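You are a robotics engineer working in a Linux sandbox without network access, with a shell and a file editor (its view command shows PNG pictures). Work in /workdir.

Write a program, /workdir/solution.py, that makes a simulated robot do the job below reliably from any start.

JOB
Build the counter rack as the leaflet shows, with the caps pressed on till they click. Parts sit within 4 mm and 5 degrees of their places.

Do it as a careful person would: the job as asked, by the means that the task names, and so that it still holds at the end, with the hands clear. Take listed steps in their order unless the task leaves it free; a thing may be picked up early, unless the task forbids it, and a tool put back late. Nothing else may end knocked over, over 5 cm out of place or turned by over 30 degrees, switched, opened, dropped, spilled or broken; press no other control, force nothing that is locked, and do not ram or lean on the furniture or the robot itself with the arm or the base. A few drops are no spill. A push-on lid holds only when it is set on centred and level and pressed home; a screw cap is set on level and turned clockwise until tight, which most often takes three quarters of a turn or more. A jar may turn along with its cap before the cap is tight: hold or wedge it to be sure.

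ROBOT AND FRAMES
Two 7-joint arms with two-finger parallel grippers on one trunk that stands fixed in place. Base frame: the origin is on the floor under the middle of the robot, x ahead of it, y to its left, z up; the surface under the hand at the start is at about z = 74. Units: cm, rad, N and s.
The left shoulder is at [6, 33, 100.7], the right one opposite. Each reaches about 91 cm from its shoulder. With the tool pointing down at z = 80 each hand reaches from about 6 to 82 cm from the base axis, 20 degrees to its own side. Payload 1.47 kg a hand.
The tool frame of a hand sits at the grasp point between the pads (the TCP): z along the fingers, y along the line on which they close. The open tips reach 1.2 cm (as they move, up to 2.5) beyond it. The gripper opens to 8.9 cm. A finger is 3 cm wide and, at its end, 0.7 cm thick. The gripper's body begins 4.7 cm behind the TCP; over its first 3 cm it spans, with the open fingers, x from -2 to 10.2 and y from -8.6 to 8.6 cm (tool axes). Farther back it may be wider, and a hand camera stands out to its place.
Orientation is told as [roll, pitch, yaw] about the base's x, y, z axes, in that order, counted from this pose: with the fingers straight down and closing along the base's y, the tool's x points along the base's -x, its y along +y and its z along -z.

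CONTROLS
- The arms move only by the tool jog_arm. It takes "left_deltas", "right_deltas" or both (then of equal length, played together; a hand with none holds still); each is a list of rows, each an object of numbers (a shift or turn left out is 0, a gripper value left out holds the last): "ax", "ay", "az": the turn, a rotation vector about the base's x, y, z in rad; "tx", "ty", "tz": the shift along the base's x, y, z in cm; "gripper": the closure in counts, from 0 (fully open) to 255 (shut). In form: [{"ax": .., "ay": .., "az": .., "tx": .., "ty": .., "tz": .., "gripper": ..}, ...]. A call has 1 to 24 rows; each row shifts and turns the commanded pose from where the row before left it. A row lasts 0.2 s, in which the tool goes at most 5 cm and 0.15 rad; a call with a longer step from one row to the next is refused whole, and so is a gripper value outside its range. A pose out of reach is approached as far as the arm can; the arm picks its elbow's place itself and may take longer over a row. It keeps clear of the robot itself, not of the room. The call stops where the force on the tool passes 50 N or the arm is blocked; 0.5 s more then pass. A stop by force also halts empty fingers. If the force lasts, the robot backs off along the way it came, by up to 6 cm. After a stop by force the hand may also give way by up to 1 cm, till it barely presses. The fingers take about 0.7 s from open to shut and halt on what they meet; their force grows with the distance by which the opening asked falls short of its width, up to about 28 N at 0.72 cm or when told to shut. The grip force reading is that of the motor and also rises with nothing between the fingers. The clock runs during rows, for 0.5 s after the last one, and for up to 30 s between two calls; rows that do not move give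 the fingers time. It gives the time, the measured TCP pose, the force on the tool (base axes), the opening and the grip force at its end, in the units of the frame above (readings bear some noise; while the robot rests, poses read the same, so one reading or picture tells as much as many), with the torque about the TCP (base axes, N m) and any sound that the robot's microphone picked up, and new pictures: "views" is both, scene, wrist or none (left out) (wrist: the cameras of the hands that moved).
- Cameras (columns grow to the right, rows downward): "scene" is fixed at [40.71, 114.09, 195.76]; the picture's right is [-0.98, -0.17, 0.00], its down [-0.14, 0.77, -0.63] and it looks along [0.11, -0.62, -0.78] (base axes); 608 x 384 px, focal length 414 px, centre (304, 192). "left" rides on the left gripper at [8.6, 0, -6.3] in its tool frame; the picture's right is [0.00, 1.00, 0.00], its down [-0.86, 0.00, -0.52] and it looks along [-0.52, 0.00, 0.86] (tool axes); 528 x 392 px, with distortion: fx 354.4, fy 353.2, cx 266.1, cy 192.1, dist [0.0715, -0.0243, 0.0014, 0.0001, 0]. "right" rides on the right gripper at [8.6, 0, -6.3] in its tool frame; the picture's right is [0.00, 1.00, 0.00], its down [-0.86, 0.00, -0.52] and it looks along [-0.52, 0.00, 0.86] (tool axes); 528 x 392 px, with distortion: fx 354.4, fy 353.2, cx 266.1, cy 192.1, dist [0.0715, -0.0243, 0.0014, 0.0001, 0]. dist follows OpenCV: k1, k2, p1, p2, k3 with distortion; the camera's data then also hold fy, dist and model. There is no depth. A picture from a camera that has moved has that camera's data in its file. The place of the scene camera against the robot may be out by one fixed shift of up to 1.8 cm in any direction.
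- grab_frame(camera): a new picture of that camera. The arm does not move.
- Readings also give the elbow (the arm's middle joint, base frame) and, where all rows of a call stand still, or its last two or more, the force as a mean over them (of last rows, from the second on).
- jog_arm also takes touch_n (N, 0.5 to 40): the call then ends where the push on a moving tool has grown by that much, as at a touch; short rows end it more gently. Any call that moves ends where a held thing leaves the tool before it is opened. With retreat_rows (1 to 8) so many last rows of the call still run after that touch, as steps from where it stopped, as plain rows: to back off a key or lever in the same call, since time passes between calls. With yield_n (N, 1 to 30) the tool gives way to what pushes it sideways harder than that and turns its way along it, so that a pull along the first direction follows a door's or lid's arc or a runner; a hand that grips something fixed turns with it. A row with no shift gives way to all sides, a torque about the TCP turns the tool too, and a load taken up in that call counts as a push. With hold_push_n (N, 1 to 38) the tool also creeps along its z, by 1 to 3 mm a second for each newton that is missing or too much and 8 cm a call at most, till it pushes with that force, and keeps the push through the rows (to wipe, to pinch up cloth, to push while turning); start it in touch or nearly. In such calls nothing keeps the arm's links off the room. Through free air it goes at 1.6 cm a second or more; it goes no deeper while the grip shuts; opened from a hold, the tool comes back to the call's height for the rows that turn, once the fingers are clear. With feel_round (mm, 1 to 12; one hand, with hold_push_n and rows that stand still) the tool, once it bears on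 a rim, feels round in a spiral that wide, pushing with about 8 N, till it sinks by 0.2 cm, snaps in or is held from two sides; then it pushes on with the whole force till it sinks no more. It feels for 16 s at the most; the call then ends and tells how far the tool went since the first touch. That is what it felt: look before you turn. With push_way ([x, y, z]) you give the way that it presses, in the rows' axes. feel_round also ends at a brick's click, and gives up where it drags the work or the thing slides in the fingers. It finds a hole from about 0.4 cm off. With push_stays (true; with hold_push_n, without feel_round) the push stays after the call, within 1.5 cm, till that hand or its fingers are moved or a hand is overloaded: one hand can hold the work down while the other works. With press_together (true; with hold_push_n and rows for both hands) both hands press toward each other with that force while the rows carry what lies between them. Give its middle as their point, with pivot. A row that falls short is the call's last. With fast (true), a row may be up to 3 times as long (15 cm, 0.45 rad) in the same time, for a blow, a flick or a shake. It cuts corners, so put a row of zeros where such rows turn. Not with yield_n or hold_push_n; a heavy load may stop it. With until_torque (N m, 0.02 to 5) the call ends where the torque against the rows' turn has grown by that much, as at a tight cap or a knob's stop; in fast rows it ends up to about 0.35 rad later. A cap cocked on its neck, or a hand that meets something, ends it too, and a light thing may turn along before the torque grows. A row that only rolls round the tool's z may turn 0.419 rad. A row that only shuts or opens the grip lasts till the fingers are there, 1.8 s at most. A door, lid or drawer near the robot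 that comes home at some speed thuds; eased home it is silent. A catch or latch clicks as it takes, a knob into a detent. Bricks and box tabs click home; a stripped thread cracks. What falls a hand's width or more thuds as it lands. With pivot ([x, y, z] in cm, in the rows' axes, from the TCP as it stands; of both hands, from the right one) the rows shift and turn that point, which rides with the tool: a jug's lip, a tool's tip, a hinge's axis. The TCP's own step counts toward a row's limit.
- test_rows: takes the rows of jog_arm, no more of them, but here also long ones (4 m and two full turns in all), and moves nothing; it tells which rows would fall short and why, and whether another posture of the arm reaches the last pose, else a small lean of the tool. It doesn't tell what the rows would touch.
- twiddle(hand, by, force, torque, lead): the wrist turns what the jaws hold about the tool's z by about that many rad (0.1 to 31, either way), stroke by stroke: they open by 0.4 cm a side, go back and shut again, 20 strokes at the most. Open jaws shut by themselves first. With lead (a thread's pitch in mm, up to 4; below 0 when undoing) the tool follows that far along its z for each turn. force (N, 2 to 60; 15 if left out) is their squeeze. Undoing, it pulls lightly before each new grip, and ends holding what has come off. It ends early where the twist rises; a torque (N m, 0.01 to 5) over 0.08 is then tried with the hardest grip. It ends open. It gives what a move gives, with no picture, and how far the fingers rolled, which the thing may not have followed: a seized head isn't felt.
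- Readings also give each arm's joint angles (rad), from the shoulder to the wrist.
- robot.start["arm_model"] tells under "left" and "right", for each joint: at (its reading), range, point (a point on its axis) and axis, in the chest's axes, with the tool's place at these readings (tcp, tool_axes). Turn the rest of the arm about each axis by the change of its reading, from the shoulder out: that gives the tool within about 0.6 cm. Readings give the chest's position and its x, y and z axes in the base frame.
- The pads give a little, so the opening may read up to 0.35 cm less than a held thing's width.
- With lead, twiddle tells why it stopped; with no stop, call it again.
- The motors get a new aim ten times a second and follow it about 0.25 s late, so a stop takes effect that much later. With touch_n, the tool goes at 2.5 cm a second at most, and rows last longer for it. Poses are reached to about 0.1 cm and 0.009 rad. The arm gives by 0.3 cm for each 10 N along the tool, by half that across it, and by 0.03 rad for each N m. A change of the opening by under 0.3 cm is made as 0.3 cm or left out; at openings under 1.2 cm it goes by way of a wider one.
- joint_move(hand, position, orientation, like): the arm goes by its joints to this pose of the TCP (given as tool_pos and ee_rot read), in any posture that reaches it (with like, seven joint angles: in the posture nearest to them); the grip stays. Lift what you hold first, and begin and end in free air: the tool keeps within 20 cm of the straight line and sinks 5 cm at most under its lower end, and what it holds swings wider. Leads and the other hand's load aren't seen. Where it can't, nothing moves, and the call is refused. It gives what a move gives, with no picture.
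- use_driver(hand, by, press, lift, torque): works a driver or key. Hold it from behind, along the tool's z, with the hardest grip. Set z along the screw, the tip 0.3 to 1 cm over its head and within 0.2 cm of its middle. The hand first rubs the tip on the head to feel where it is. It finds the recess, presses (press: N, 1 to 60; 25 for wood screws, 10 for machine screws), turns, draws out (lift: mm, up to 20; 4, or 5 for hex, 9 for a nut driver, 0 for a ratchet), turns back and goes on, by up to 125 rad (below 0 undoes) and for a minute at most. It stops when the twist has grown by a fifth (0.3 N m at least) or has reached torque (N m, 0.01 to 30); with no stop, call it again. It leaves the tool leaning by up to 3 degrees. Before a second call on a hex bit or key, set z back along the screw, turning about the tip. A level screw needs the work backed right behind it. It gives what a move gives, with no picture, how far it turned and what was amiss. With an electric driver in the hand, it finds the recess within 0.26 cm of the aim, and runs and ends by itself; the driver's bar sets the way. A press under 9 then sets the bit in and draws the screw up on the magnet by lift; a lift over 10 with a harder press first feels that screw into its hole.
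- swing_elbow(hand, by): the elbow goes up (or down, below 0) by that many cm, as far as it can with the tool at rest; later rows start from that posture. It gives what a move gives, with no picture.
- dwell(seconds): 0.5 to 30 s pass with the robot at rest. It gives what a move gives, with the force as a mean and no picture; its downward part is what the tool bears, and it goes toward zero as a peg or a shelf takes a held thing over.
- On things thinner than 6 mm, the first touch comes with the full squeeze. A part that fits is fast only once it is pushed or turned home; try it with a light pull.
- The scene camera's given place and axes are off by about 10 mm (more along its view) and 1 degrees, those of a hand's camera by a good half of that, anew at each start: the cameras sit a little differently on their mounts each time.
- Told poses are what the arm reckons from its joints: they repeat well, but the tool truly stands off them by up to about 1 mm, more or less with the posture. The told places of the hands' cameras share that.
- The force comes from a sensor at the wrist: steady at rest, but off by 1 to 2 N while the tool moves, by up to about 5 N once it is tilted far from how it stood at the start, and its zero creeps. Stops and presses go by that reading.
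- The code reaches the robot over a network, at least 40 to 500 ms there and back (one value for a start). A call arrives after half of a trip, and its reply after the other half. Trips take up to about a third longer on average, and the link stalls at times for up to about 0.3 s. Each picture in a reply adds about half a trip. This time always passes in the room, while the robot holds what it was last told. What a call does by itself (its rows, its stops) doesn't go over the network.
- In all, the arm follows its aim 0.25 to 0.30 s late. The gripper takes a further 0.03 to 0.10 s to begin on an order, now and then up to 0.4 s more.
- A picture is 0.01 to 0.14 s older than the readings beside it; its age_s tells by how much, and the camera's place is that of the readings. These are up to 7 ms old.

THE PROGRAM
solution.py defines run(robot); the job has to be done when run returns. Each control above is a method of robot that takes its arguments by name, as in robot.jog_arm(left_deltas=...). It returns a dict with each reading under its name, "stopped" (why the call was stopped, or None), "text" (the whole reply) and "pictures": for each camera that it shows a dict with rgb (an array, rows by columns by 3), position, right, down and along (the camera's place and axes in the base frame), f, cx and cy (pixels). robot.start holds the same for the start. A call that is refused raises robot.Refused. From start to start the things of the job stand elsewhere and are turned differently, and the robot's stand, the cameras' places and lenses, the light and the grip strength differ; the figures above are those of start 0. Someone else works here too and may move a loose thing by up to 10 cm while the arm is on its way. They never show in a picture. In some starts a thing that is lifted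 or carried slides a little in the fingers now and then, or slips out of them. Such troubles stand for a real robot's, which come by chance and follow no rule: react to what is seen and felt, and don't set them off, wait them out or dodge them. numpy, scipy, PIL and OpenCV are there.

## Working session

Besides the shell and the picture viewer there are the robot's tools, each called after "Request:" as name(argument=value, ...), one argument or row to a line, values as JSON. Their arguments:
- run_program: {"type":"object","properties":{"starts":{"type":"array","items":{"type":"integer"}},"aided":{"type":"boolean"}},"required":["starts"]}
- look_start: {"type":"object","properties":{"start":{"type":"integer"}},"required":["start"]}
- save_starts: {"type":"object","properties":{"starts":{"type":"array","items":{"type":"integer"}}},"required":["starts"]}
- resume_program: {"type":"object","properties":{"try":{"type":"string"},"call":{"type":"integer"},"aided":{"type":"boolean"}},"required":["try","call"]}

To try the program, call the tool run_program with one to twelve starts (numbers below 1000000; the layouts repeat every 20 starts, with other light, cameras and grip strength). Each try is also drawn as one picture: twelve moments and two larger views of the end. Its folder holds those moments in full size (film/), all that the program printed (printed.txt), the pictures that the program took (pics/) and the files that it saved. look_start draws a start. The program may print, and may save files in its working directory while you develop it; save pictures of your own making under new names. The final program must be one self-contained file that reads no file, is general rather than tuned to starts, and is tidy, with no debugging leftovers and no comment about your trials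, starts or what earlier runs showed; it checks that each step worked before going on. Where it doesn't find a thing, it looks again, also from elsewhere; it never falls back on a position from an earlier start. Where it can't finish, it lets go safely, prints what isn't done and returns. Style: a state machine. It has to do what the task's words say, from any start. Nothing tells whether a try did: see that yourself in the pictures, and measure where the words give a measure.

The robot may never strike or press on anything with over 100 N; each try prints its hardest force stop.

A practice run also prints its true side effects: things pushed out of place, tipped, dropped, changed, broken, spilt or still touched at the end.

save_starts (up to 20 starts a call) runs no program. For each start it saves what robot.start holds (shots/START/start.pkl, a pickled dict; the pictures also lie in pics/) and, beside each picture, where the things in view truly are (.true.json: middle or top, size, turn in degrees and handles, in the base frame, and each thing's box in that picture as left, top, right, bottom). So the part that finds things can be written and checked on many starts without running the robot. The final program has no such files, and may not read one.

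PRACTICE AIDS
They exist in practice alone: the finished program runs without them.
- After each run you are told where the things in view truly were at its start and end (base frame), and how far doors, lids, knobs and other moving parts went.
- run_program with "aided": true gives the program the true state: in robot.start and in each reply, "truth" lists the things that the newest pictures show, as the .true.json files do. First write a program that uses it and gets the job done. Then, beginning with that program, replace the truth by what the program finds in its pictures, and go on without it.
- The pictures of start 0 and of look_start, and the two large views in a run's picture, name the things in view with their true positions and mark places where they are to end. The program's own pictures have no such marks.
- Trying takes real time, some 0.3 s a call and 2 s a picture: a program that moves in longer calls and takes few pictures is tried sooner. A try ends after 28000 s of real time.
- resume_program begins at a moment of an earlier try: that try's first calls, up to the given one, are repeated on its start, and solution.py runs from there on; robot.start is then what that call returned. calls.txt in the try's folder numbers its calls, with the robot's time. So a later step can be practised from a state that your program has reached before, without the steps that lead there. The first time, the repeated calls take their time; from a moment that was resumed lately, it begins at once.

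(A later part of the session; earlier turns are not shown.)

Request:
run_program(
  starts=[9,0,12,2,18,6],
  aided=true,
)

```text
start 9: the program ran to its end; ended at 3558 s after 1631 calls; force stops 0; side effects: none; picture: runs/013_start9/film.png
truly, at the start (base frame, cm): rack upright middle [90.6, 49.9, 84.7], turned 93.0 degrees; rack beam middle [61.7, -9.6, 75.1], turned -1.0 degrees; rack upright middle [42.3, 58.9, 84.7], turned 124.0 degrees; rack beam middle [63.1, -14.9, 75.1], turned -1.0 degrees; rack upright middle [61.4, 64.5, 84.7], turned -10.0 degrees; rack beam middle [64.0, -19.5, 75.1], turned 0.0 degrees; rack upright middle [58.9, 35.5, 84.7], turned 106.0 degrees; rack beam middle [62.0, -23.5, 75.1], turned -2.0 degrees; rack deck middle [79.8, 38.4, 75.4], turned 6.0 degrees; rack deck middle [61.7, -40.2, 75.4], turned 52.0 degrees; upright cap middle [52.6, 13.3, 74.9], turned 173.0 degrees; upright cap middle [52.5, 1.4, 74.9], turned -122.0 degrees; upright cap middle [44.8, 25.3, 74.9], turned 52.0 degrees; upright cap middle [43.0, -13.4, 74.9], turned 122.0 degrees; rack plinth middle [66.0, 10.0, 75.9], turned -90.0 degrees
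truly, at the end (base frame, cm): rack upright middle [59.5, 22.7, 85.9], turned -90.0 degrees; rack upright middle [72.5, 22.7, 85.9], turned -90.0 degrees; rack upright middle [72.5, -2.8, 85.9], turned 90.0 degrees; rack deck middle [65.9, 10.2, 93.5], turned 90.0 degrees; rack deck middle [65.9, 10.2, 83.0], turned 90.0 degrees; upright cap middle [44.2, -23.4, 74.9], turned -153.0 degrees; upright cap middle [72.5, -3.5, 96.4], turned 180.0 degrees; upright cap middle [72.5, 23.3, 96.4], turned 0.0 degrees; upright cap middle [59.5, 23.3, 96.3], turned 90.0 degrees; upright holder middle [65.5, 53.0, 75.5], turned -90.0 degrees
The far left upright is in.
The far right upright is in.
The near left upright is in.
The near right upright is in.
The lower far beam is in.
The lower near beam is in.
INSERT: the deck is not to be seen in the fingers
INSERT: the deck is not to be seen in the fingers
INSERT: the deck is not to be seen in the fingers
INSERT: the deck is not to be seen in the fingers
INSERT: the deck is not to be seen in the fingers
INSERT: the deck is not to be seen in the fingers
INSERT: the deck is not to be seen in the fingers
INSERT: the deck is not to be seen in the fingers
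INSERT: the deck is not to be seen in the fingers
INSERT: the plinth is no longer where it was
The lower deck is in.
The upper far beam is in.
The upper near beam is in.
The upper deck is in.
The cap of the far left upright is in.
INSERT: the cap slipped out of the fingers
The cap of the far right upright is in.
The cap of the near left upright is in.
INSERT: the cap slipped out of the fingers
INSERT: the cap of the near right upright does not go in
INSERT: the cap of the near right upright does not go in
INSERT: the cap of the near right upright does not go in
INSERT: the cap of the near right upright does not go in
INSERT: the cap has slid in the fingers
INSERT: the cap has slid in the fingers
INSERT: the cap of the near right upright does not go in
INSERT: the cap of the near right upright does not go in
INSERT: the cap of the near right upright does not go in
INSERT: the cap of the near right upright does not go in
INSERT: the cap of the near right upright does not go in
INSERT: the cap has slid in the fingers
SET_DOWN: the cap has slid in the fingers
Not done: cap of the near right upright

start 0: the program ran to its end; ended at 1479 s after 683 calls; force stops 0; side effects: none; picture: runs/013_start0/film.png
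truly, at the start (base frame, cm): rack upright middle [61.4, 42.8, 84.7], turned 154.0 degrees; rack beam middle [66.7, -15.3, 75.1], turned -3.0 degrees; rack upright middle [41.8, 12.4, 84.7], turned -64.0 degrees; rack beam middle [67.8, -20.8, 75.1], turned 1.0 degrees; rack upright middle [63.7, 67.8, 75.7], turned 78.0 degrees; rack beam middle [69.0, -24.5, 75.1], turned 0.0 degrees; rack upright middle [90.3, 8.5, 84.7], turned -64.0 degrees; rack beam middle [67.7, -28.7, 75.1], turned -174.0 degrees; rack deck middle [69.8, 32.2, 75.4], turned 1.0 degrees; rack deck middle [54.2, -42.1, 75.4], turned -16.0 degrees; upright cap middle [54.7, 0.6, 74.9], turned 67.0 degrees; upright cap middle [44.5, 19.4, 74.9], turned -55.0 degrees; upright cap middle [49.5, -16.8, 74.9], turned 4.0 degrees; upright cap middle [56.7, 14.5, 74.9], turned -92.0 degrees; rack plinth middle [71.0, 5.0, 75.9], turned -90.0 degrees
truly, at the end (base frame, cm): rack upright middle [77.5, -7.8, 85.9], turned 90.0 degrees; rack beam middle [64.5, 4.9, 91.8], turned 90.0 degrees; rack upright middle [77.5, 17.7, 85.9], turned -90.0 degrees; rack beam middle [77.5, 5.0, 91.8], turned 90.0 degrees; rack upright middle [64.5, -7.8, 85.9], turned 90.0 degrees; rack beam middle [64.6, 5.0, 81.3], turned 90.0 degrees; rack upright middle [64.5, 17.8, 85.9], turned -90.0 degrees; rack beam middle [77.5, 5.0, 81.3], turned -90.0 degrees; rack deck middle [73.2, 6.0, 94.2], turned 70.0 degrees; rack deck middle [71.0, 5.0, 83.0], turned 90.0 degrees; upright cap middle [44.5, 19.4, 74.9], turned -55.0 degrees; upright cap middle [49.5, -16.8, 74.9], turned 4.0 degrees; upright cap middle [56.7, 14.5, 74.9], turned -92.0 degrees
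The far left upright is in.
The far right upright is in.
The near left upright is in.
The near right upright is in.
The lower far beam is in.
The lower near beam is in.
INSERT: the deck is not to be seen in the fingers
INSERT: the deck is not to be seen in the fingers
INSERT: the deck is not to be seen in the fingers
The lower deck is in.
The upper far beam is in.
The upper near beam is in.
INSERT: the deck is not to be seen in the fingers
SET_DOWN: there is no spot to set the deck down
SET_DOWN: there is no spot to set the deck down
SET_DOWN: there is no spot to set the deck down
SET_DOWN: there is no spot to set the deck down
SET_DOWN: there is no spot to set the deck down
SET_DOWN: the deck slipped out of the fingers
SURVEY: not yet found: deck
SURVEY: not yet found: deck
SURVEY: not yet found: deck
SURVEY: not yet found: deck
Not done: upper deck, cap of the far left upright, cap of the far right upright, cap of the near left upright, cap of the near right upright

start 12: the program ran to its end; ended at 1603 s after 769 calls; force stops 0; side effects: none; picture: runs/013_start12/film.png
truly, at the start (base frame, cm): rack upright middle [54.0, 57.9, 84.7], turned -50.0 degrees; rack beam middle [70.0, -11.0, 75.1], turned -4.0 degrees; rack upright middle [88.4, 24.9, 84.7], turned 136.0 degrees; rack beam middle [69.0, -15.0, 75.1], turned 0.0 degrees; rack upright middle [46.9, 34.2, 84.7], turned -107.0 degrees; rack beam middle [67.8, -18.8, 75.1], turned -3.0 degrees; rack upright middle [74.7, 62.2, 84.7], turned 92.0 degrees; rack beam middle [71.0, -24.4, 75.1], turned 2.0 degrees; rack deck middle [70.7, 36.8, 75.4], turned 1.0 degrees; rack deck middle [65.6, -43.5, 75.4], turned 153.0 degrees; upright cap middle [55.9, 24.0, 74.9],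 turned -134.0 degrees; upright cap middle [45.3, 13.6, 74.9], turned 39.0 degrees; upright cap middle [50.1, 3.4, 74.9], turned -83.0 degrees; upright cap middle [54.1, 11.7, 74.9], turned 58.0 degrees; upright holder middle [70.5, 53.0, 75.5], turned -90.0 degrees
truly, at the end (base frame, cm): rack upright middle [77.5, 22.8, 85.9], turned -89.0 degrees; rack beam middle [64.4, 10.0, 91.8], turned 90.0 degrees; rack upright middle [64.5, -2.8, 86.0], turned 90.0 degrees; rack beam middle [77.7, 10.0, 91.8], turned 90.0 degrees; rack upright middle [77.6, -2.7, 86.0], turned 90.0 degrees; rack beam middle [64.5, 10.0, 81.3], turned 90.0 degrees; rack upright middle [64.5, 22.7, 85.9], turned -90.0 degrees; rack deck middle [71.1, 10.1, 93.5], turned 91.0 degrees; rack deck middle [70.9, 9.9, 83.0], turned -90.0 degrees; upright cap middle [64.4, -3.5, 96.4], turned 179.0 degrees; upright cap middle [64.5, 23.3, 96.3], turned 91.0 degrees; upright cap middle [77.7, -3.4, 96.5], turned -180.0 degrees; upright cap middle [77.5, 23.4, 96.4], turned 1.0 degrees
The far left upright is in.
The far right upright is in.
The near left upright is in.
The near right upright is in.
The lower far beam is in.
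The lower near beam is in.
The lower deck is in.
The upper far beam is in.
The upper near beam is in.
INSERT: the deck is not to be seen in the fingers
INSERT: the deck is not to be seen in the fingers
INSERT: the deck is not to be seen in the fingers
INSERT: the deck is not to be seen in the fingers
INSERT: the deck is not to be seen in the fingers
INSERT: the deck is not to be seen in the fingers
INSERT: the deck is not to be seen in the fingers
INSERT: the deck is not to be seen in the fingers
INSERT: the deck is not to be seen in the fingers
INSERT: the deck is not to be seen in the fingers
INSERT: the deck is not to be seen in the fingers
INSERT: the deck is not to be seen in the fingers
The upper deck is in.
The cap of the far left upright is in.
The cap of the far right upright is in.
The cap of the near left upright is in.
The cap of the near right upright is in.
The upper far beam does not seem to sit right.
The rack is built.

start 2: the program ran to its end; ended at 1351 s after 602 calls; force stops 0; side effects: none; picture: runs/013_start2/film.png
truly, at the start (base frame, cm): rack upright middle [82.3, 33.4, 84.7], turned -22.0 degrees; rack beam middle [66.3, -19.9, 75.1], turned 6.0 degrees; rack upright middle [47.9, 32.3, 84.7], turned -95.0 degrees; rack beam middle [36.1, -11.9, 75.1], turned -85.0 degrees; rack upright middle [79.5, 40.5, 84.7], turned 111.0 degrees; rack beam middle [65.1, -25.4, 75.1], turned -1.0 degrees; rack upright middle [58.0, 35.4, 77.8], turned 164.0 degrees; rack beam middle [55.5, -30.6, 75.1], turned -3.0 degrees; rack deck middle [64.9, 31.3, 75.4], turned -6.0 degrees; rack deck middle [45.7, -48.3, 75.4], turned 44.0 degrees; upright cap middle [42.3, 46.9, 74.9], turned 127.0 degrees; upright cap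 middle [51.9, 4.3, 74.9], turned -161.0 degrees; upright cap middle [49.2, 14.0, 74.9], turned 159.0 degrees; upright cap middle [85.4, 9.3, 74.9], turned -180.0 degrees; rack plinth middle [66.0, 5.0, 75.9], turned -90.0 degrees
truly, at the end (base frame, cm): rack upright middle [59.5, 17.8, 85.9], turned -90.0 degrees; rack beam middle [72.5, 4.9, 91.8], turned -90.0 degrees; rack upright middle [72.5, -7.8, 85.9], turned 90.0 degrees; rack beam middle [72.6, 5.0, 81.3], turned -90.0 degrees; rack upright middle [59.5, -7.8, 85.9], turned 90.0 degrees; rack beam middle [59.5, 5.0, 91.8], turned 90.0 degrees; rack upright middle [72.5, 17.7, 85.9], turned -90.0 degrees; rack beam middle [59.5, 4.9, 81.3], turned -90.0 degrees; rack deck middle [66.0, 5.0, 83.0], turned 90.0 degrees; rack deck middle [46.5, -35.5, 75.4], turned -4.0 degrees; upright cap middle [51.9, 4.3, 74.9], turned -161.0 degrees; upright cap middle [49.2, 14.0, 74.9], turned 159.0 degrees; upright cap middle [45.6, -19.2, 74.9], turned 135.0 degrees
The far left upright is in.
The far right upright is in.
The near left upright is in.
The near right upright is in.
The lower far beam is in.
The lower near beam is in.
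The lower deck is in.
The upper far beam is in.
The upper near beam is in.
INSERT: the beam is no longer where it was
SURVEY: not yet found: beam
SURVEY: not yet found: beam
SURVEY: not yet found: beam
SURVEY: not yet found: beam
Not done: upper far beam, upper deck, cap of the far left upright, cap of the far right upright, cap of the near left upright, cap of the near right upright

start 18: the program ran to its end; ended at 1485 s after 746 calls; force stops 0; side effects: none; picture: runs/013_start18/film.png
truly, at the start (base frame, cm): rack upright middle [34.6, 40.0, 84.7], turned -49.0 degrees; rack beam middle [48.4, -17.9, 75.1], turned -91.0 degrees; rack upright middle [90.7, 38.0, 84.7], turned -8.0 degrees; rack beam middle [63.6, -25.8, 75.1], turned 3.0 degrees; rack upright middle [54.5, 52.7, 84.7], turned 73.0 degrees; rack beam middle [82.0, -5.6, 75.1], turned 73.0 degrees; rack upright middle [71.9, 53.3, 84.7], turned 179.0 degrees; rack beam middle [65.1, -31.3, 75.1], turned -2.0 degrees; rack deck middle [65.1, 28.8, 75.4], turned -178.0 degrees; rack deck middle [54.9, -52.0, 75.4], turned 67.0 degrees; upright cap middle [50.2, 2.1, 74.9], turned 134.0 degrees; upright cap middle [79.2, 16.0, 74.9], turned 117.0 degrees; upright cap middle [68.2, -21.2, 74.9], turned 22.0 degrees; upright cap middle [53.1, -11.0, 74.9], turned -128.0 degrees
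truly, at the end (base frame, cm): rack upright middle [72.5, -12.8, 85.9], turned 90.0 degrees; rack beam middle [59.5, 0.0, 81.3], turned -90.0 degrees; rack upright middle [59.5, -12.8, 85.9], turned 90.0 degrees; rack beam middle [42.3, -46.5, 74.7], turned -114.0 degrees; rack upright middle [59.5, 12.8, 85.9], turned -89.0 degrees; rack beam middle [61.9, -27.6, 75.1], turned 4.0 degrees; rack deck middle [46.8, 25.2, 75.4], turned -97.0 degrees; rack deck middle [58.6, -51.9, 75.4], turned 68.0 degrees; upright cap middle [46.7, 5.6, 74.9], turned 138.0 degrees; upright cap middle [37.0, -0.8, 74.9], turned 65.0 degrees; upright cap middle [45.6, -22.1, 74.9], turned 57.0 degrees; upright cap middle [47.1, -9.8, 74.9], turned -111.0 degrees; upright holder middle [65.5, 43.0, 75.5], turned -90.0 degrees
The far left upright is in.
The far right upright is in.
The near left upright is in.
The near right upright is in.
The lower far beam is in.
The lower near beam is in.
INSERT: the deck is not to be seen in the fingers
INSERT: the beam is no longer where it was
SURVEY: not yet found: beam
SURVEY: not yet found: beam
PICK: the beam slipped out of the fingers
SURVEY: not yet found: beam
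SURVEY: not yet found: beam
CHOOSE: there is no way in for the lower far beam
CHOOSE: there is no way in for the lower far beam
CHOOSE: there is no way in for the lower far beam
CHOOSE: there is no way in for the lower far beam
CHOOSE: there is no way in for the lower far beam
CHOOSE: there is no way in for the lower far beam
CHOOSE: there is no way in for the lower far beam
Not done: lower far beam, lower deck, upper far beam, upper near beam, upper deck, cap of the far left upright, cap of the far right upright, cap of the near left upright, cap of the near right upright

start 6: the program ran to its end; ended at 1807 s after 820 calls; force stops 0; side effects: none; picture: runs/013_start6/film.png
truly, at the start (base frame, cm): rack upright middle [91.3, 19.7, 84.7], turned -24.0 degrees; rack beam middle [67.9, -16.5, 75.1], turned 3.0 degrees; rack upright middle [84.6, 44.6, 84.7], turned 25.0 degrees; rack beam middle [65.0, -20.1, 75.1], turned 0.0 degrees; rack upright middle [85.6, 37.6, 84.7], turned 28.0 degrees; rack beam middle [63.9, -23.5, 75.1], turned 0.0 degrees; rack upright middle [45.1, 33.9, 84.7], turned 51.0 degrees; rack beam middle [59.2, -30.5, 75.1], turned -178.0 degrees; rack deck middle [64.1, 31.6, 75.4], turned -6.0 degrees; rack deck middle [48.7, -47.0, 75.4], turned -74.0 degrees; upright cap middle [47.0, 15.4, 74.9], turned 148.0 degrees; upright cap middle [47.6, 26.9, 74.9], turned -137.0 degrees; upright cap middle [40.1, 20.5, 74.9], turned -177.0 degrees; upright cap middle [48.4, 4.6, 74.9], turned -86.0 degrees; rack plinth middle [66.0, 5.0, 75.9], turned -90.0 degrees
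truly, at the end (base frame, cm): rack upright middle [59.5, -7.8, 85.9], turned 90.0 degrees; rack beam middle [59.5, 4.9, 91.8], turned 90.0 degrees; rack upright middle [72.5, -7.8, 85.9], turned 90.0 degrees; rack beam middle [59.5, 5.0, 81.3], turned -90.0 degrees; rack upright middle [59.5, 17.7, 85.9], turned -90.0 degrees; rack beam middle [72.6, 5.0, 91.8], turned 90.0 degrees; rack upright middle [72.5, 17.8, 85.9], turned -89.0 degrees; rack beam middle [72.6, 5.0, 81.3], turned -90.0 degrees; rack deck middle [66.1, 5.0, 93.5], turned 90.0 degrees; rack deck middle [66.1, 4.9, 83.0], turned 90.0 degrees; upright cap middle [59.5, 18.3, 96.3], turned 180.0 degrees; upright cap middle [59.6, -8.5, 96.4], turned -90.0 degrees; upright cap middle [72.5, 18.4, 96.4], turned 91.0 degrees; upright cap middle [72.5, -8.3, 96.4], turned -91.0 degrees; upright holder middle [65.5, 48.0, 75.5], turned -90.0 degrees
The far left upright is in.
The far right upright is in.
The near left upright is in.
The near right upright is in.
The lower far beam is in.
PICK: the beam did not come between the fingers
PICK: the beam did not come between the fingers
PICK: the beam did not come between the fingers
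The lower near beam is in.
The lower deck is in.
The upper far beam is in.
PICK: the beam is no longer where it was
The upper near beam is in.
The upper deck is in.
The cap of the far left upright is in.
The cap of the far right upright is in.
The cap of the near left upright is in.
The cap of the near right upright is in.
The rack is built.
```

```bash
cd /workdir; for s in 9 0 12 2 18 6; do echo "== $s"; grep -E "!!|unseen" runs/013_start$s/log.txt | head -14 | cut -c1-130 | sed -e 's/is not to be seen in the fingers/unseen/' -e 's/INSERT the//' | tr '\n' ';' | cut -c1-900; echo; done; grep -h "snap" runs/013_start*/log.txt | sed 's/.*\(push[0-9]*\|jog\).*F/\1 F/' | cut -c1-60 | tr '\n' ';'
```

```text
== 9
[226 488s] !!  deck unseen sup 0.30 n 381;[232 500s] !!  deck unseen sup 0.28 n 379;[247 530s] !!  deck unseen sup 0.28 n 326;[271 584s] !!  deck unseen sup 0.32 n 300;[332 707s] !!  deck unseen sup 0.31 n 310;[401 847s] !!  deck unseen sup 0.30 n 231;[429 909s] !!  deck unseen sup 0.28 n 261;[441 939s] !!  deck unseen sup 0.31 n 382;[474 1007s] !!  deck unseen sup 0.32 n 402;[480 1019s]   unseen plinth [65.93 10.18 75.9 ] [476, 480];[480 1019s] !!  plinth is no longer where it was sup 0.32 n 402;[736 1567s] !!  cap slipped out of the fingers sup 0.90 n 16;[866 1844s] !!  cap slipped out of the fingers sup 0.84 n 26;[952 2042s] !!  cap of the near right upright does not go in sup 0.56 n 28;

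== 0
[258 590s] !!  deck unseen sup 0.32 n 333;[264 603s] !!  deck unseen sup 0.31 n 301;[285 644s] !!  deck unseen sup 0.31 n 242;[477 1034s] !!  deck unseen sup 0.27 n 278;[478 1040s] !! SET_DOWN there is no spot to set the deck down sup 0.27 n 278;[478 1040s] !! SET_DOWN there is no spot to set the deck down sup 0.27 n 278;[478 1040s] !! SET_DOWN there is no spot to set the deck down sup 0.27 n 278;[478 1040s] !! SET_DOWN there is no spot to set the deck down sup 0.27 n 278;[478 1040s] !! SET_DOWN there is no spot to set the deck down sup 0.27 n 278;[481 1049s] !! SET_DOWN the deck slipped out of the fingers sup 0.27 n 278;[513 1098s] !! SURVEY not yet found: deck sup 0.27 n 278;[548 1164s] !! SURVEY not yet found: deck sup 0.47 n 515;[614 1311s] !! SURVEY not yet found: deck sup 0.18 n 47;[645 1380s] !! SURVEY not yet found: deck sup 0.25 n 46;

== 12
[404 844s] !!  deck unseen sup 0.31 n 348;[409 854s] !!  deck unseen sup 0.31 n 367;[418 872s] !!  deck unseen sup 0.31 n 237;[426 889s] !!  deck unseen sup 0.29 n 317;[464 960s] !!  deck unseen sup 0.28 n 269;[472 975s] !!  deck unseen sup 0.29 n 330;[477 985s] !!  deck unseen sup 0.29 n 375;[484 1002s] !!  deck unseen sup 0.29 n 342;[512 1063s] !!  deck unseen sup 0.28 n 354;[523 1084s] !!  deck unseen sup 0.27 n 279;[531 1100s] !!  deck unseen sup 0.26 n 229;[539 1120s] !!  deck unseen sup 0.25 n 357;[761 1594s]   unseen beam [77.67 10.   91.86] [753, 757, 759, 761];

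== 2
[412 940s]   unseen beam [72.49  5.22 91.82] [409, 412];[412 940s] !!  beam is no longer where it was sup 0.38 n 307;[438 989s] !! SURVEY not yet found: beam sup 0.49 n 60;[459 1034s] !! SURVEY not yet found: beam sup 0.18 n 338;[532 1183s] !! SURVEY not yet found: beam sup 0.48 n 72;[565 1249s] !! SURVEY not yet found: beam sup 0.22 n 338;

== 18
[309 616s] !!  deck unseen sup 0.32 n 378;[336 672s]   unseen beam [72.55 -0.01 81.29] [332, 336];[336 672s] !!  beam is no longer where it was sup 0.34 n 350;[361 717s] !! SURVEY not yet found: beam sup 0.61 n 289;[381 756s] !! SURVEY not yet found: beam sup 0.39 n 261;[527 1045s] !! PICK the beam slipped out of the fingers sup 0.64 n 91;[568 1107s] !! SURVEY not yet found: beam sup 0.53 n 289;[608 1181s] !! SURVEY not yet found: beam sup 0.47 n 475;[742 1472s] !! CHOOSE there is no way in for the lower far beam sup 0.55 n 80;[742 1472s] !! CHOOSE there is no way in for the lower far beam sup 0.55 n 80;[742 1472s] !! CHOOSE there is no way in for the lower far beam sup 0.55 n 80;[742 1472s] !! CHOOSE there is no way in for the lower far beam sup 0.55 n 80;[742 1472s] !! CHOOSE there is no way in for the lower far beam sup 0.55 n 80;[742 1472s] !! CHOOSE there is no way in for the lower 

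== 6
[233 535s] !! PICK the beam did not come between the fingers sup 0.78 n 90;[282 638s] !! PICK the beam did not come between the fingers sup 0.74 n 90;[327 727s] !! PICK the beam did not come between the fingers sup 0.72 n 90;[507 1108s] !! PICK the beam is no longer where it was sup 0.03 n 59;

jog F [ 0.9 -0.3 -1. ] op 3.84  heard: snap|stops so far: 1;push18 F [-1.7  1.4 18.6] op 0.0  heard: snap|stops so far: ;push18 F [-2.3  1.  17.6] op 0.0  heard: snap|stops so far: ;push18 F [-2.8  0.3 17.6] op 0.0  heard: snap|stops so far: ;
```

View /workdir/runs/013_start6/film.png

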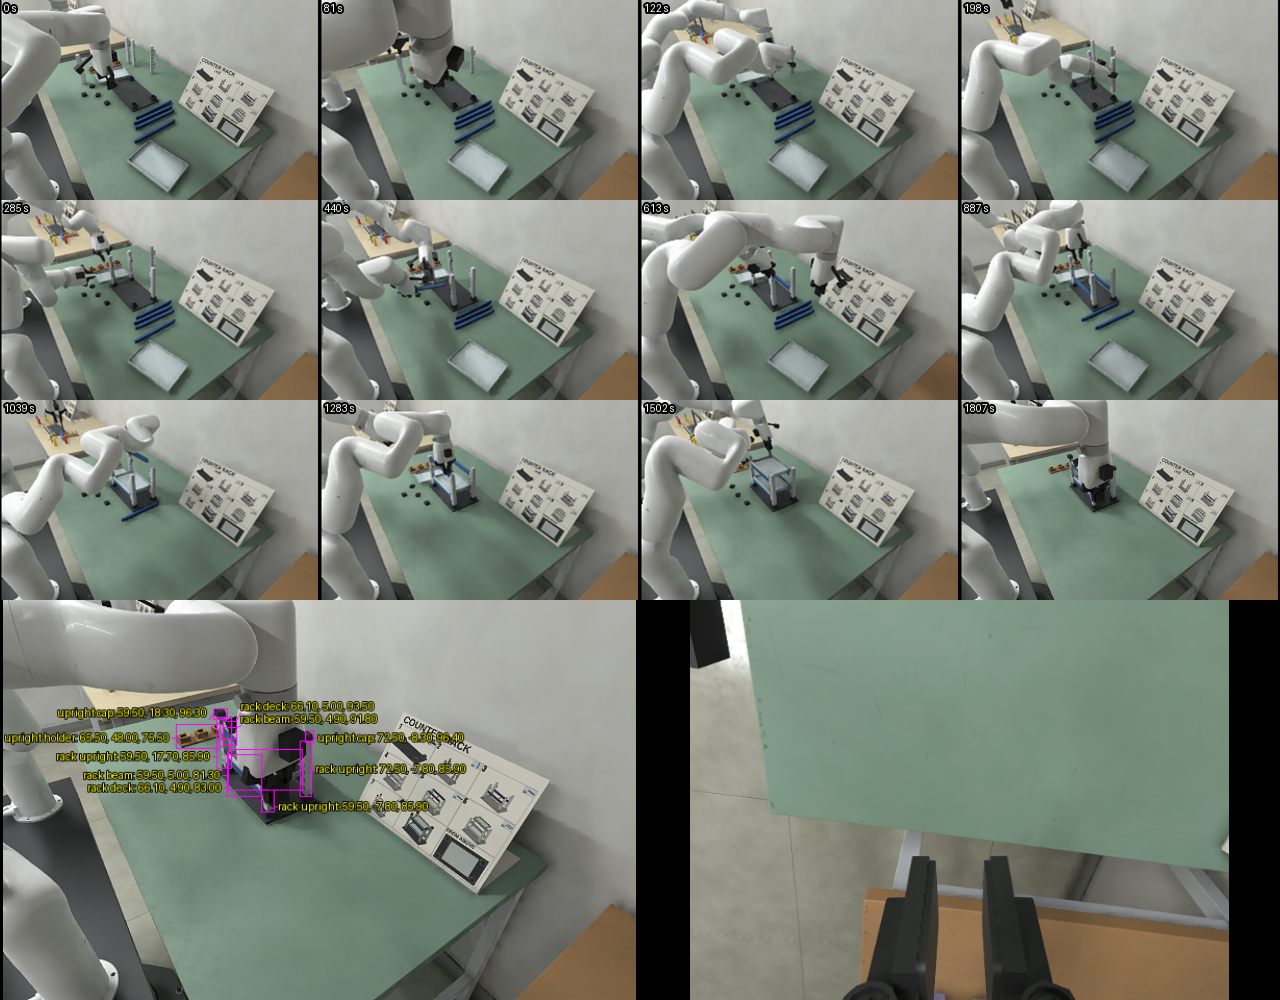

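```bash
cd /workdir && wc -l dev/src/*.py && ls runs | tail -20
```

```text
    15 dev/src/00_head.py
    91 dev/src/10_geometry.py
   111 dev/src/20_kinematics.py
   159 dev/src/30_parts.py
    26 dev/src/35_hand.py
   110 dev/src/40_camera.py
   174 dev/src/45_fit.py
   137 dev/src/50_collision.py
   192 dev/src/52_detect.py
   122 dev/src/55_motion.py
   262 dev/src/60_robot.py
    80 dev/src/62_grasps.py
   161 dev/src/64_places.py
   212 dev/src/66_routes.py
   233 dev/src/70_sight.py
   217 dev/src/72_skills.py
   270 dev/src/80_machine.py
  2572 total
007_start3
007_start4
007_start5
007_start8
007_start9
008_start0
008_start12
008_start2
008_start9
009_start12
010_start12
011_start12
012_start13
012_start9
013_start0
013_start12
013_start18
013_start2
013_start6
013_start9
```

```bash
cd /workdir && cat dev/src/00_head.py dev/src/10_geometry.py dev/src/30_parts.py dev/src/35_hand.py
```

```text
"""Builds the counter rack: uprights, lower beams, lower deck, upper beams, upper deck, caps.

Lengths are in cm, angles in rad and poses are 4 x 4 matrices in the robot's base frame.
"""
import itertools
import math
from collections import namedtuple
from enum import Enum, auto
from functools import cache

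import cv2
import numpy as np
from scipy.sparse.csgraph import dijkstra
from scipy.spatial.distance import cdist
from scipy.spatial.transform import Rotation
# --------------------------------------------------------------------------------------
# Geometry
# --------------------------------------------------------------------------------------

X, Y, Z = np.eye(3)
DEG = math.pi / 180
TOOL_DOWN = np.diag([-1.0, 1.0, -1.0])


def norm(v):
    return np.sqrt(dot(v, v))


def dot(a, b):
    return np.einsum("...i,...i->...", a, b)


def cross(a, b):
    return np.stack([a[..., 1] * b[..., 2] - a[..., 2] * b[..., 1],
                     a[..., 2] * b[..., 0] - a[..., 0] * b[..., 2],
                     a[..., 0] * b[..., 1] - a[..., 1] * b[..., 0]], -1)


def unit(v):
    v = np.asarray(v, float)
    return v / np.maximum(norm(v), 1e-12)[..., None]


def wrap(angle):
    return (angle + math.pi) % (2 * math.pi) - math.pi


def turn(vector):
    """Rotation matrix of a rotation vector."""
    return Rotation.from_rotvec(vector).as_matrix()


def turn_vector(matrix):
    return Rotation.from_matrix(matrix).as_rotvec()


def pose(position=(0, 0, 0), rotation=np.eye(3)):
    position, rotation = np.asarray(position, float), np.asarray(rotation, float)
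    out = np.zeros(np.broadcast_shapes(position.shape[:-1], rotation.shape[:-2]) + (4, 4))
    out[..., :3, :3], out[..., :3, 3], out[..., 3, 3] = rotation, position, 1
    return out


def inverse(frame):
    back = np.swapaxes(frame[..., :3, :3], -1, -2)
    return pose(-(back @ frame[..., :3, 3:])[..., 0], back)


def apply(frame, points):
    return np.asarray(points, float) @ frame[:3, :3].T + frame[:3, 3]


def shifted(frame, shift):
    out = frame.copy()
    out[..., :3, 3] += shift
    return out


def turned(frame, vector, centre):
    """The frame after a turn about a point, both given in the base frame."""
    rotation = turn(vector)
    return pose(centre - rotation @ centre, rotation) @ frame


def difference(a, b):
    """Shift and rotation vector that take frame a to frame b."""
    return b[..., :3, 3] - a[..., :3, 3], turn_vector(b[..., :3, :3] @ np.swapaxes(a[..., :3, :3], -1, -2))


def between(a, b, share):
    shift, spin = difference(a, b)
    return pose(a[:3, 3] + share * shift, turn(share * spin) @ a[:3, :3])


def axes_from(approach, closing):
    """Tool rotation with z along the approach and y along the closing line."""
    approach, closing = np.broadcast_arrays(unit(approach), unit(closing))
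    return np.stack([cross(closing, approach), closing, approach], -1)


def heading(angle):
    return np.stack([np.cos(angle), np.sin(angle), np.zeros_like(angle, float)], -1)


def yaw_of(vector):
    return np.arctan2(vector[..., 1], vector[..., 0])
# --------------------------------------------------------------------------------------
# The parts, as unions of boxes
# --------------------------------------------------------------------------------------

TABLE = 74.0
GREEN, BLUE, DARK, LIGHT, WOOD = range(5)
CORNERS = np.array(list(itertools.product((-1.0, 1.0), repeat=3)))


def span(x, y, z):
    """A box from its extent along each axis: a (low, high) pair, or a width about zero."""
    return [(-v / 2, v / 2) if np.isscalar(v) else (min(v), max(v)) for v in (x, y, z)]


def walls(outer, inner, z, centre=(0.0, 0.0)):
    """Four boxes round a rectangular opening."""
    (ox, oy), (ix, iy) = np.broadcast_to(outer, 2) / 2, np.broadcast_to(inner, 2) / 2
    boxes = [span((s * ix, s * ox), 2 * oy, z) for s in (-1, 1)] + [span(2 * ix, (s * iy, s * oy), z) for s in (-1, 1)]
    return list(np.array(boxes) + np.array([*centre, 0.0])[:, None])


def box_corners(boxes):
    return boxes.mean(2)[:, None] + CORNERS * np.diff(boxes)[:, None, :, 0] / 2


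def quarter_turns(*axes_and_counts):
    """Rotations by so many quarter turns about each axis."""
    return [turn(axis * count * math.pi / 2) for axis, counts in axes_and_counts for count in counts]


class Shape:
    """Boxes to look at, coarser boxes to keep clear of, and sample points on the edges.

    Turns in symmetry leave the shape as it is; turns in alike leave it much the same to look at.
    """

    def __init__(self, name, colour, boxes, hull=None, bevel=0.0, slots=(), symmetry=(), alike=()):
        self.name, self.colour, self.bevel = name, colour, bevel
        self.boxes = np.array(boxes, float)
        self.hull = self.boxes if hull is None else np.array(hull, float)
        self.bounds = np.stack([self.boxes[:, :, 0].min(0), self.boxes[:, :, 1].max(0)], -1)
        self.middle = Z * self.bounds[2].mean()
        self.corners = box_corners(self.hull).reshape(-1, 3)
        self.symmetry, self.alike = ([pose(self.middle - rotation @ self.middle, rotation) for rotation in (np.eye(3), *turns)]
                                     for turns in (symmetry, alike))
        samples = [*self.edge_samples(), *self.slot_samples(slots)]
        self.points, self.normals, self.owner, self.spacing = (np.array(column) for column in zip(*samples))
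        self.printed = self.owner < 0
        self.tangents = cross(self.normals[:, 0], self.normals[:, 1])

    def contains(self, points):
        inside = (points[:, None] > self.boxes[..., 0]) & (points[:, None] < self.boxes[..., 1])
        return inside.all(2).any(1)

    def edge_samples(self):
        """Points on the outward edges of the union, with the normals of the two faces there.

        Two in three are meant for near views alone; these tell their spacing.
        """
        for (number, box), axis, sides in itertools.product(enumerate(self.boxes), range(3), np.ndindex(2, 2)):
            length = box[axis, 1] - box[axis, 0]
            if length < 0.45:
                continue
            count = 3 * int(np.clip(round(2.2 * math.sqrt(length) + 0.3 * length), 2, 18))
            line, faces = np.empty((count, 3)), np.zeros((2, 3))
            line[:, axis] = box[axis, 0] + length * (np.arange(count) + 0.5) / count
            for k, side in enumerate(sides):
                other = (axis + 1 + k) % 3
                line[:, other], faces[k, other] = box[other, side], 2 * side - 1
            probes = [faces[0] + faces[1], faces[0] - faces[1], faces[1] - faces[0]]
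            for k in np.nonzero(~np.any([self.contains(line + 0.02 * probe) for probe in probes], 0))[0]:
                yield line[k], faces, number, np.inf if k % 3 == 1 else length / count

    def resting(self, frame, height):
        """The frame, raised or lowered until the shape's lowest corner is at the height."""
        return shifted(frame, Z * (height - apply(frame, self.corners)[:, 2].min()))

    @staticmethod
    def slot_samples(slots):
        """Points round the dark slots, with the face's normal and the way out of the slot."""
        for centre, way in itertools.product(slots, (X, -X, Z, -Z)):
            yield centre + way * (0.2, 0, 0.5), np.array([Y * np.sign(centre[1]), way]), -1, np.inf


HALF_TURNS = quarter_turns((Z, [2]))

PLATE, SOCKET_TOP = 1.2, 3.8
SOCKETS = [(x, y) for x in (-13.5, 13.5) for y in (-6.5, 6.5)]
PLINTH = Shape(
    "plinth", DARK,
    [span(32, 18, (0, PLATE))]
    + [b for s in SOCKETS for b in walls(2.9, 2.1, (PLATE, 3.55), s) + walls(2.9, 2.5, (3.55, SOCKET_TOP), s)],
    hull=[span(32, 18, (0, PLATE))] + [span((x - 1.45, x + 1.45), (y - 1.45, y + 1.45), (PLATE, SOCKET_TOP))
                                       for x, y in SOCKETS],
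    bevel=0.04, symmetry=HALF_TURNS)

POST, POST_HEIGHT = 2.0, 21.5
POCKET_FLOORS, POCKET_DEPTH = (5.1, 15.6), 2.8
UPRIGHT = Shape(
    "upright", LIGHT,
    [span(POST, POST, (0, POST_HEIGHT - 0.15)), span(1.7, 1.7, (POST_HEIGHT - 0.15, POST_HEIGHT))]
    + [span((1, 2.4), 0.86, (z - 0.5, z)) for z in POCKET_FLOORS]
    + [span((1, 2.4), (s * 0.43, s * 0.84), (z - 0.5, z + 2.55)) for z in POCKET_FLOORS for s in (-1, 1)]
    + [span((1, 2.2), (s * 0.68, s * 0.84), (z + 2.55, z + POCKET_DEPTH)) for z in POCKET_FLOORS for s in (-1, 1)],
    hull=[span(POST, POST, (0, POST_HEIGHT))] + [span((1, 2.4), 1.7, (z - 0.5, z + POCKET_DEPTH)) for z in POCKET_FLOORS],
    slots=[np.array([x, y, 4.6 + 2.7 * k]) for x in (-0.37, 0.37) for y in (-1, 1) for k in range(6)],
    alike=quarter_turns((Z, [1, 2, 3]), (X, [2]), (Y, [2]), (unit(X + Y), [2]), (unit(X - Y), [2])))

TONGUE_DROP, BEAM_TOP = 0.9, 1.1
BEAM = Shape(
    "beam", BLUE,
    [span(21.95, 1.4, 2 * BEAM_TOP)] + [span((s * 10.975, s * 12.4), 0.8, (-TONGUE_DROP, BEAM_TOP)) for s in (-1, 1)],
    bevel=0.04, symmetry=HALF_TURNS, alike=quarter_turns((X, [1, 2, 3])))

RIB, DECK_TOP = 0.7, 2.8
DECK_TRAY = [span(21.6, 14.4, (RIB, RIB + 0.3))] + walls((21.6, 14.4), (21.0, 13.8), (RIB + 0.3, DECK_TOP))
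DECK = Shape(
    "deck", LIGHT, DECK_TRAY + [span(20, (s * 5.25, s * 5.65), (0, RIB)) for s in (-1, 1)],
    hull=DECK_TRAY + [span(20, 11.3, (0, RIB))], bevel=0.12, symmetry=HALF_TURNS, alike=quarter_turns((X, [2])))

CAP_WIDTH, CAP_HEIGHT, CAP_DEPTH = 2.7, 1.8, 1.3
CAP = Shape(
    "cap", DARK,
    [span(CAP_WIDTH, CAP_WIDTH, (CAP_DEPTH, CAP_HEIGHT))] + walls(CAP_WIDTH, 2.1, (0, CAP_DEPTH)),
    hull=[span(CAP_WIDTH, CAP_WIDTH, (0, CAP_HEIGHT))], bevel=0.08,
    symmetry=quarter_turns((Z, [1, 2, 3])), alike=quarter_turns((X, [1, 2, 3]), (Y, [1, 3])))

HOLDER_CUPS = (-9.6, -3.2, 3.2, 9.6)
HOLDER = Shape(
    "holder", WOOD,
    [span(25, 7, (0, 0.7))] + [b for x in HOLDER_CUPS for b in walls(3.8, 2.3, (0.7, 3), (x, 0))],
    hull=[span(25, 7, (0, 0.7))] + [span((x - 1.9, x + 1.9), 3.8, (0.7, 3)) for x in HOLDER_CUPS], symmetry=HALF_TURNS)

LEAFLET_LEAN = turn(-54 * DEG * Y)
LEAFLET = Shape(
    "leaflet", LIGHT, [span(12, 42, 0.3)],
    hull=[span((-6, 27), 42.4, 0.3), span((1, 9), 42.4, (-8, 0)), span((9, 27), 42.4, (-12, 0))])

BAR = Shape("bar", LIGHT, [span(POST, POST, (0, POST_HEIGHT))])


class Part:
    """A thing in the room, where it is believed to be."""

    def __init__(self, shape, frame, done=False):
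        self.shape, self.frame, self.done = shape, frame, done

    @property
    def level(self):
        """Whether it rests squarely on the table."""
        return np.abs(self.frame[2, :3]).max() > 0.99999 and abs(apply(self.frame, self.shape.corners)[:, 2].min() - TABLE) < 0.01

    @property
    def centre(self):
        return apply(self.frame, self.shape.middle)

    @property
    def blocker(self):
        return self.frame, self.shape.hull
# --------------------------------------------------------------------------------------
# The hand, as boxes in the tool frame
# --------------------------------------------------------------------------------------

FULL_OPENING = 8.89
CAMERA = pose((8.6, 0, -6.3), np.stack([Y, cross(unit((-0.5175, 0, 0.8557)), Y), unit((-0.5175, 0, 0.8557))], 1))
PALM = np.array([span((-2.4, 2.8), 10.5, (-8.0, -4.6)), span((-3.8, 3.8), 10.5, (-18.0, -8.0)),
                 span((-5.9, -3.3), 3.6, (-13.2, -8.3)), span((7.3, 11.2), 2.8, (-10.9, -6.2)),
                 span((3.6, 7.6), 1.2, (-13.5, -9.3))])


def tip_reach(opening):
    """How far the finger tips stand beyond the grasp point."""
    return math.sqrt(5.5 ** 2 - (opening / 2 - 0.9) ** 2) - 3.0


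def finger_boxes(opening, widest=None):
    """Tips, fingers and knuckles, over the whole travel between two openings."""
    widest = opening if widest is None else widest
    inner, outer = opening / 2, widest / 2
    far, near = tip_reach(opening), tip_reach(widest)
    elbow = 0.65 * widest / FULL_OPENING
    pieces = [(2.0, 0.72, (near - 0.8, far)), (2.9, 0.72, (near - 1.5, far - 0.7)),
              (3.2, 1.45, (near - 4.2, far - 1.4)), (2.9, 2.7, (near - 5.6, far - 3.9)),
              (2.0, 5.2 - 1.3 * elbow, (near - 7.6 - 4.6 * elbow, far - 5.3))]
    return np.array([span(width, (s * inner, s * (outer + thick)), z) for width, thick, z in pieces for s in (-1, 1)])
```

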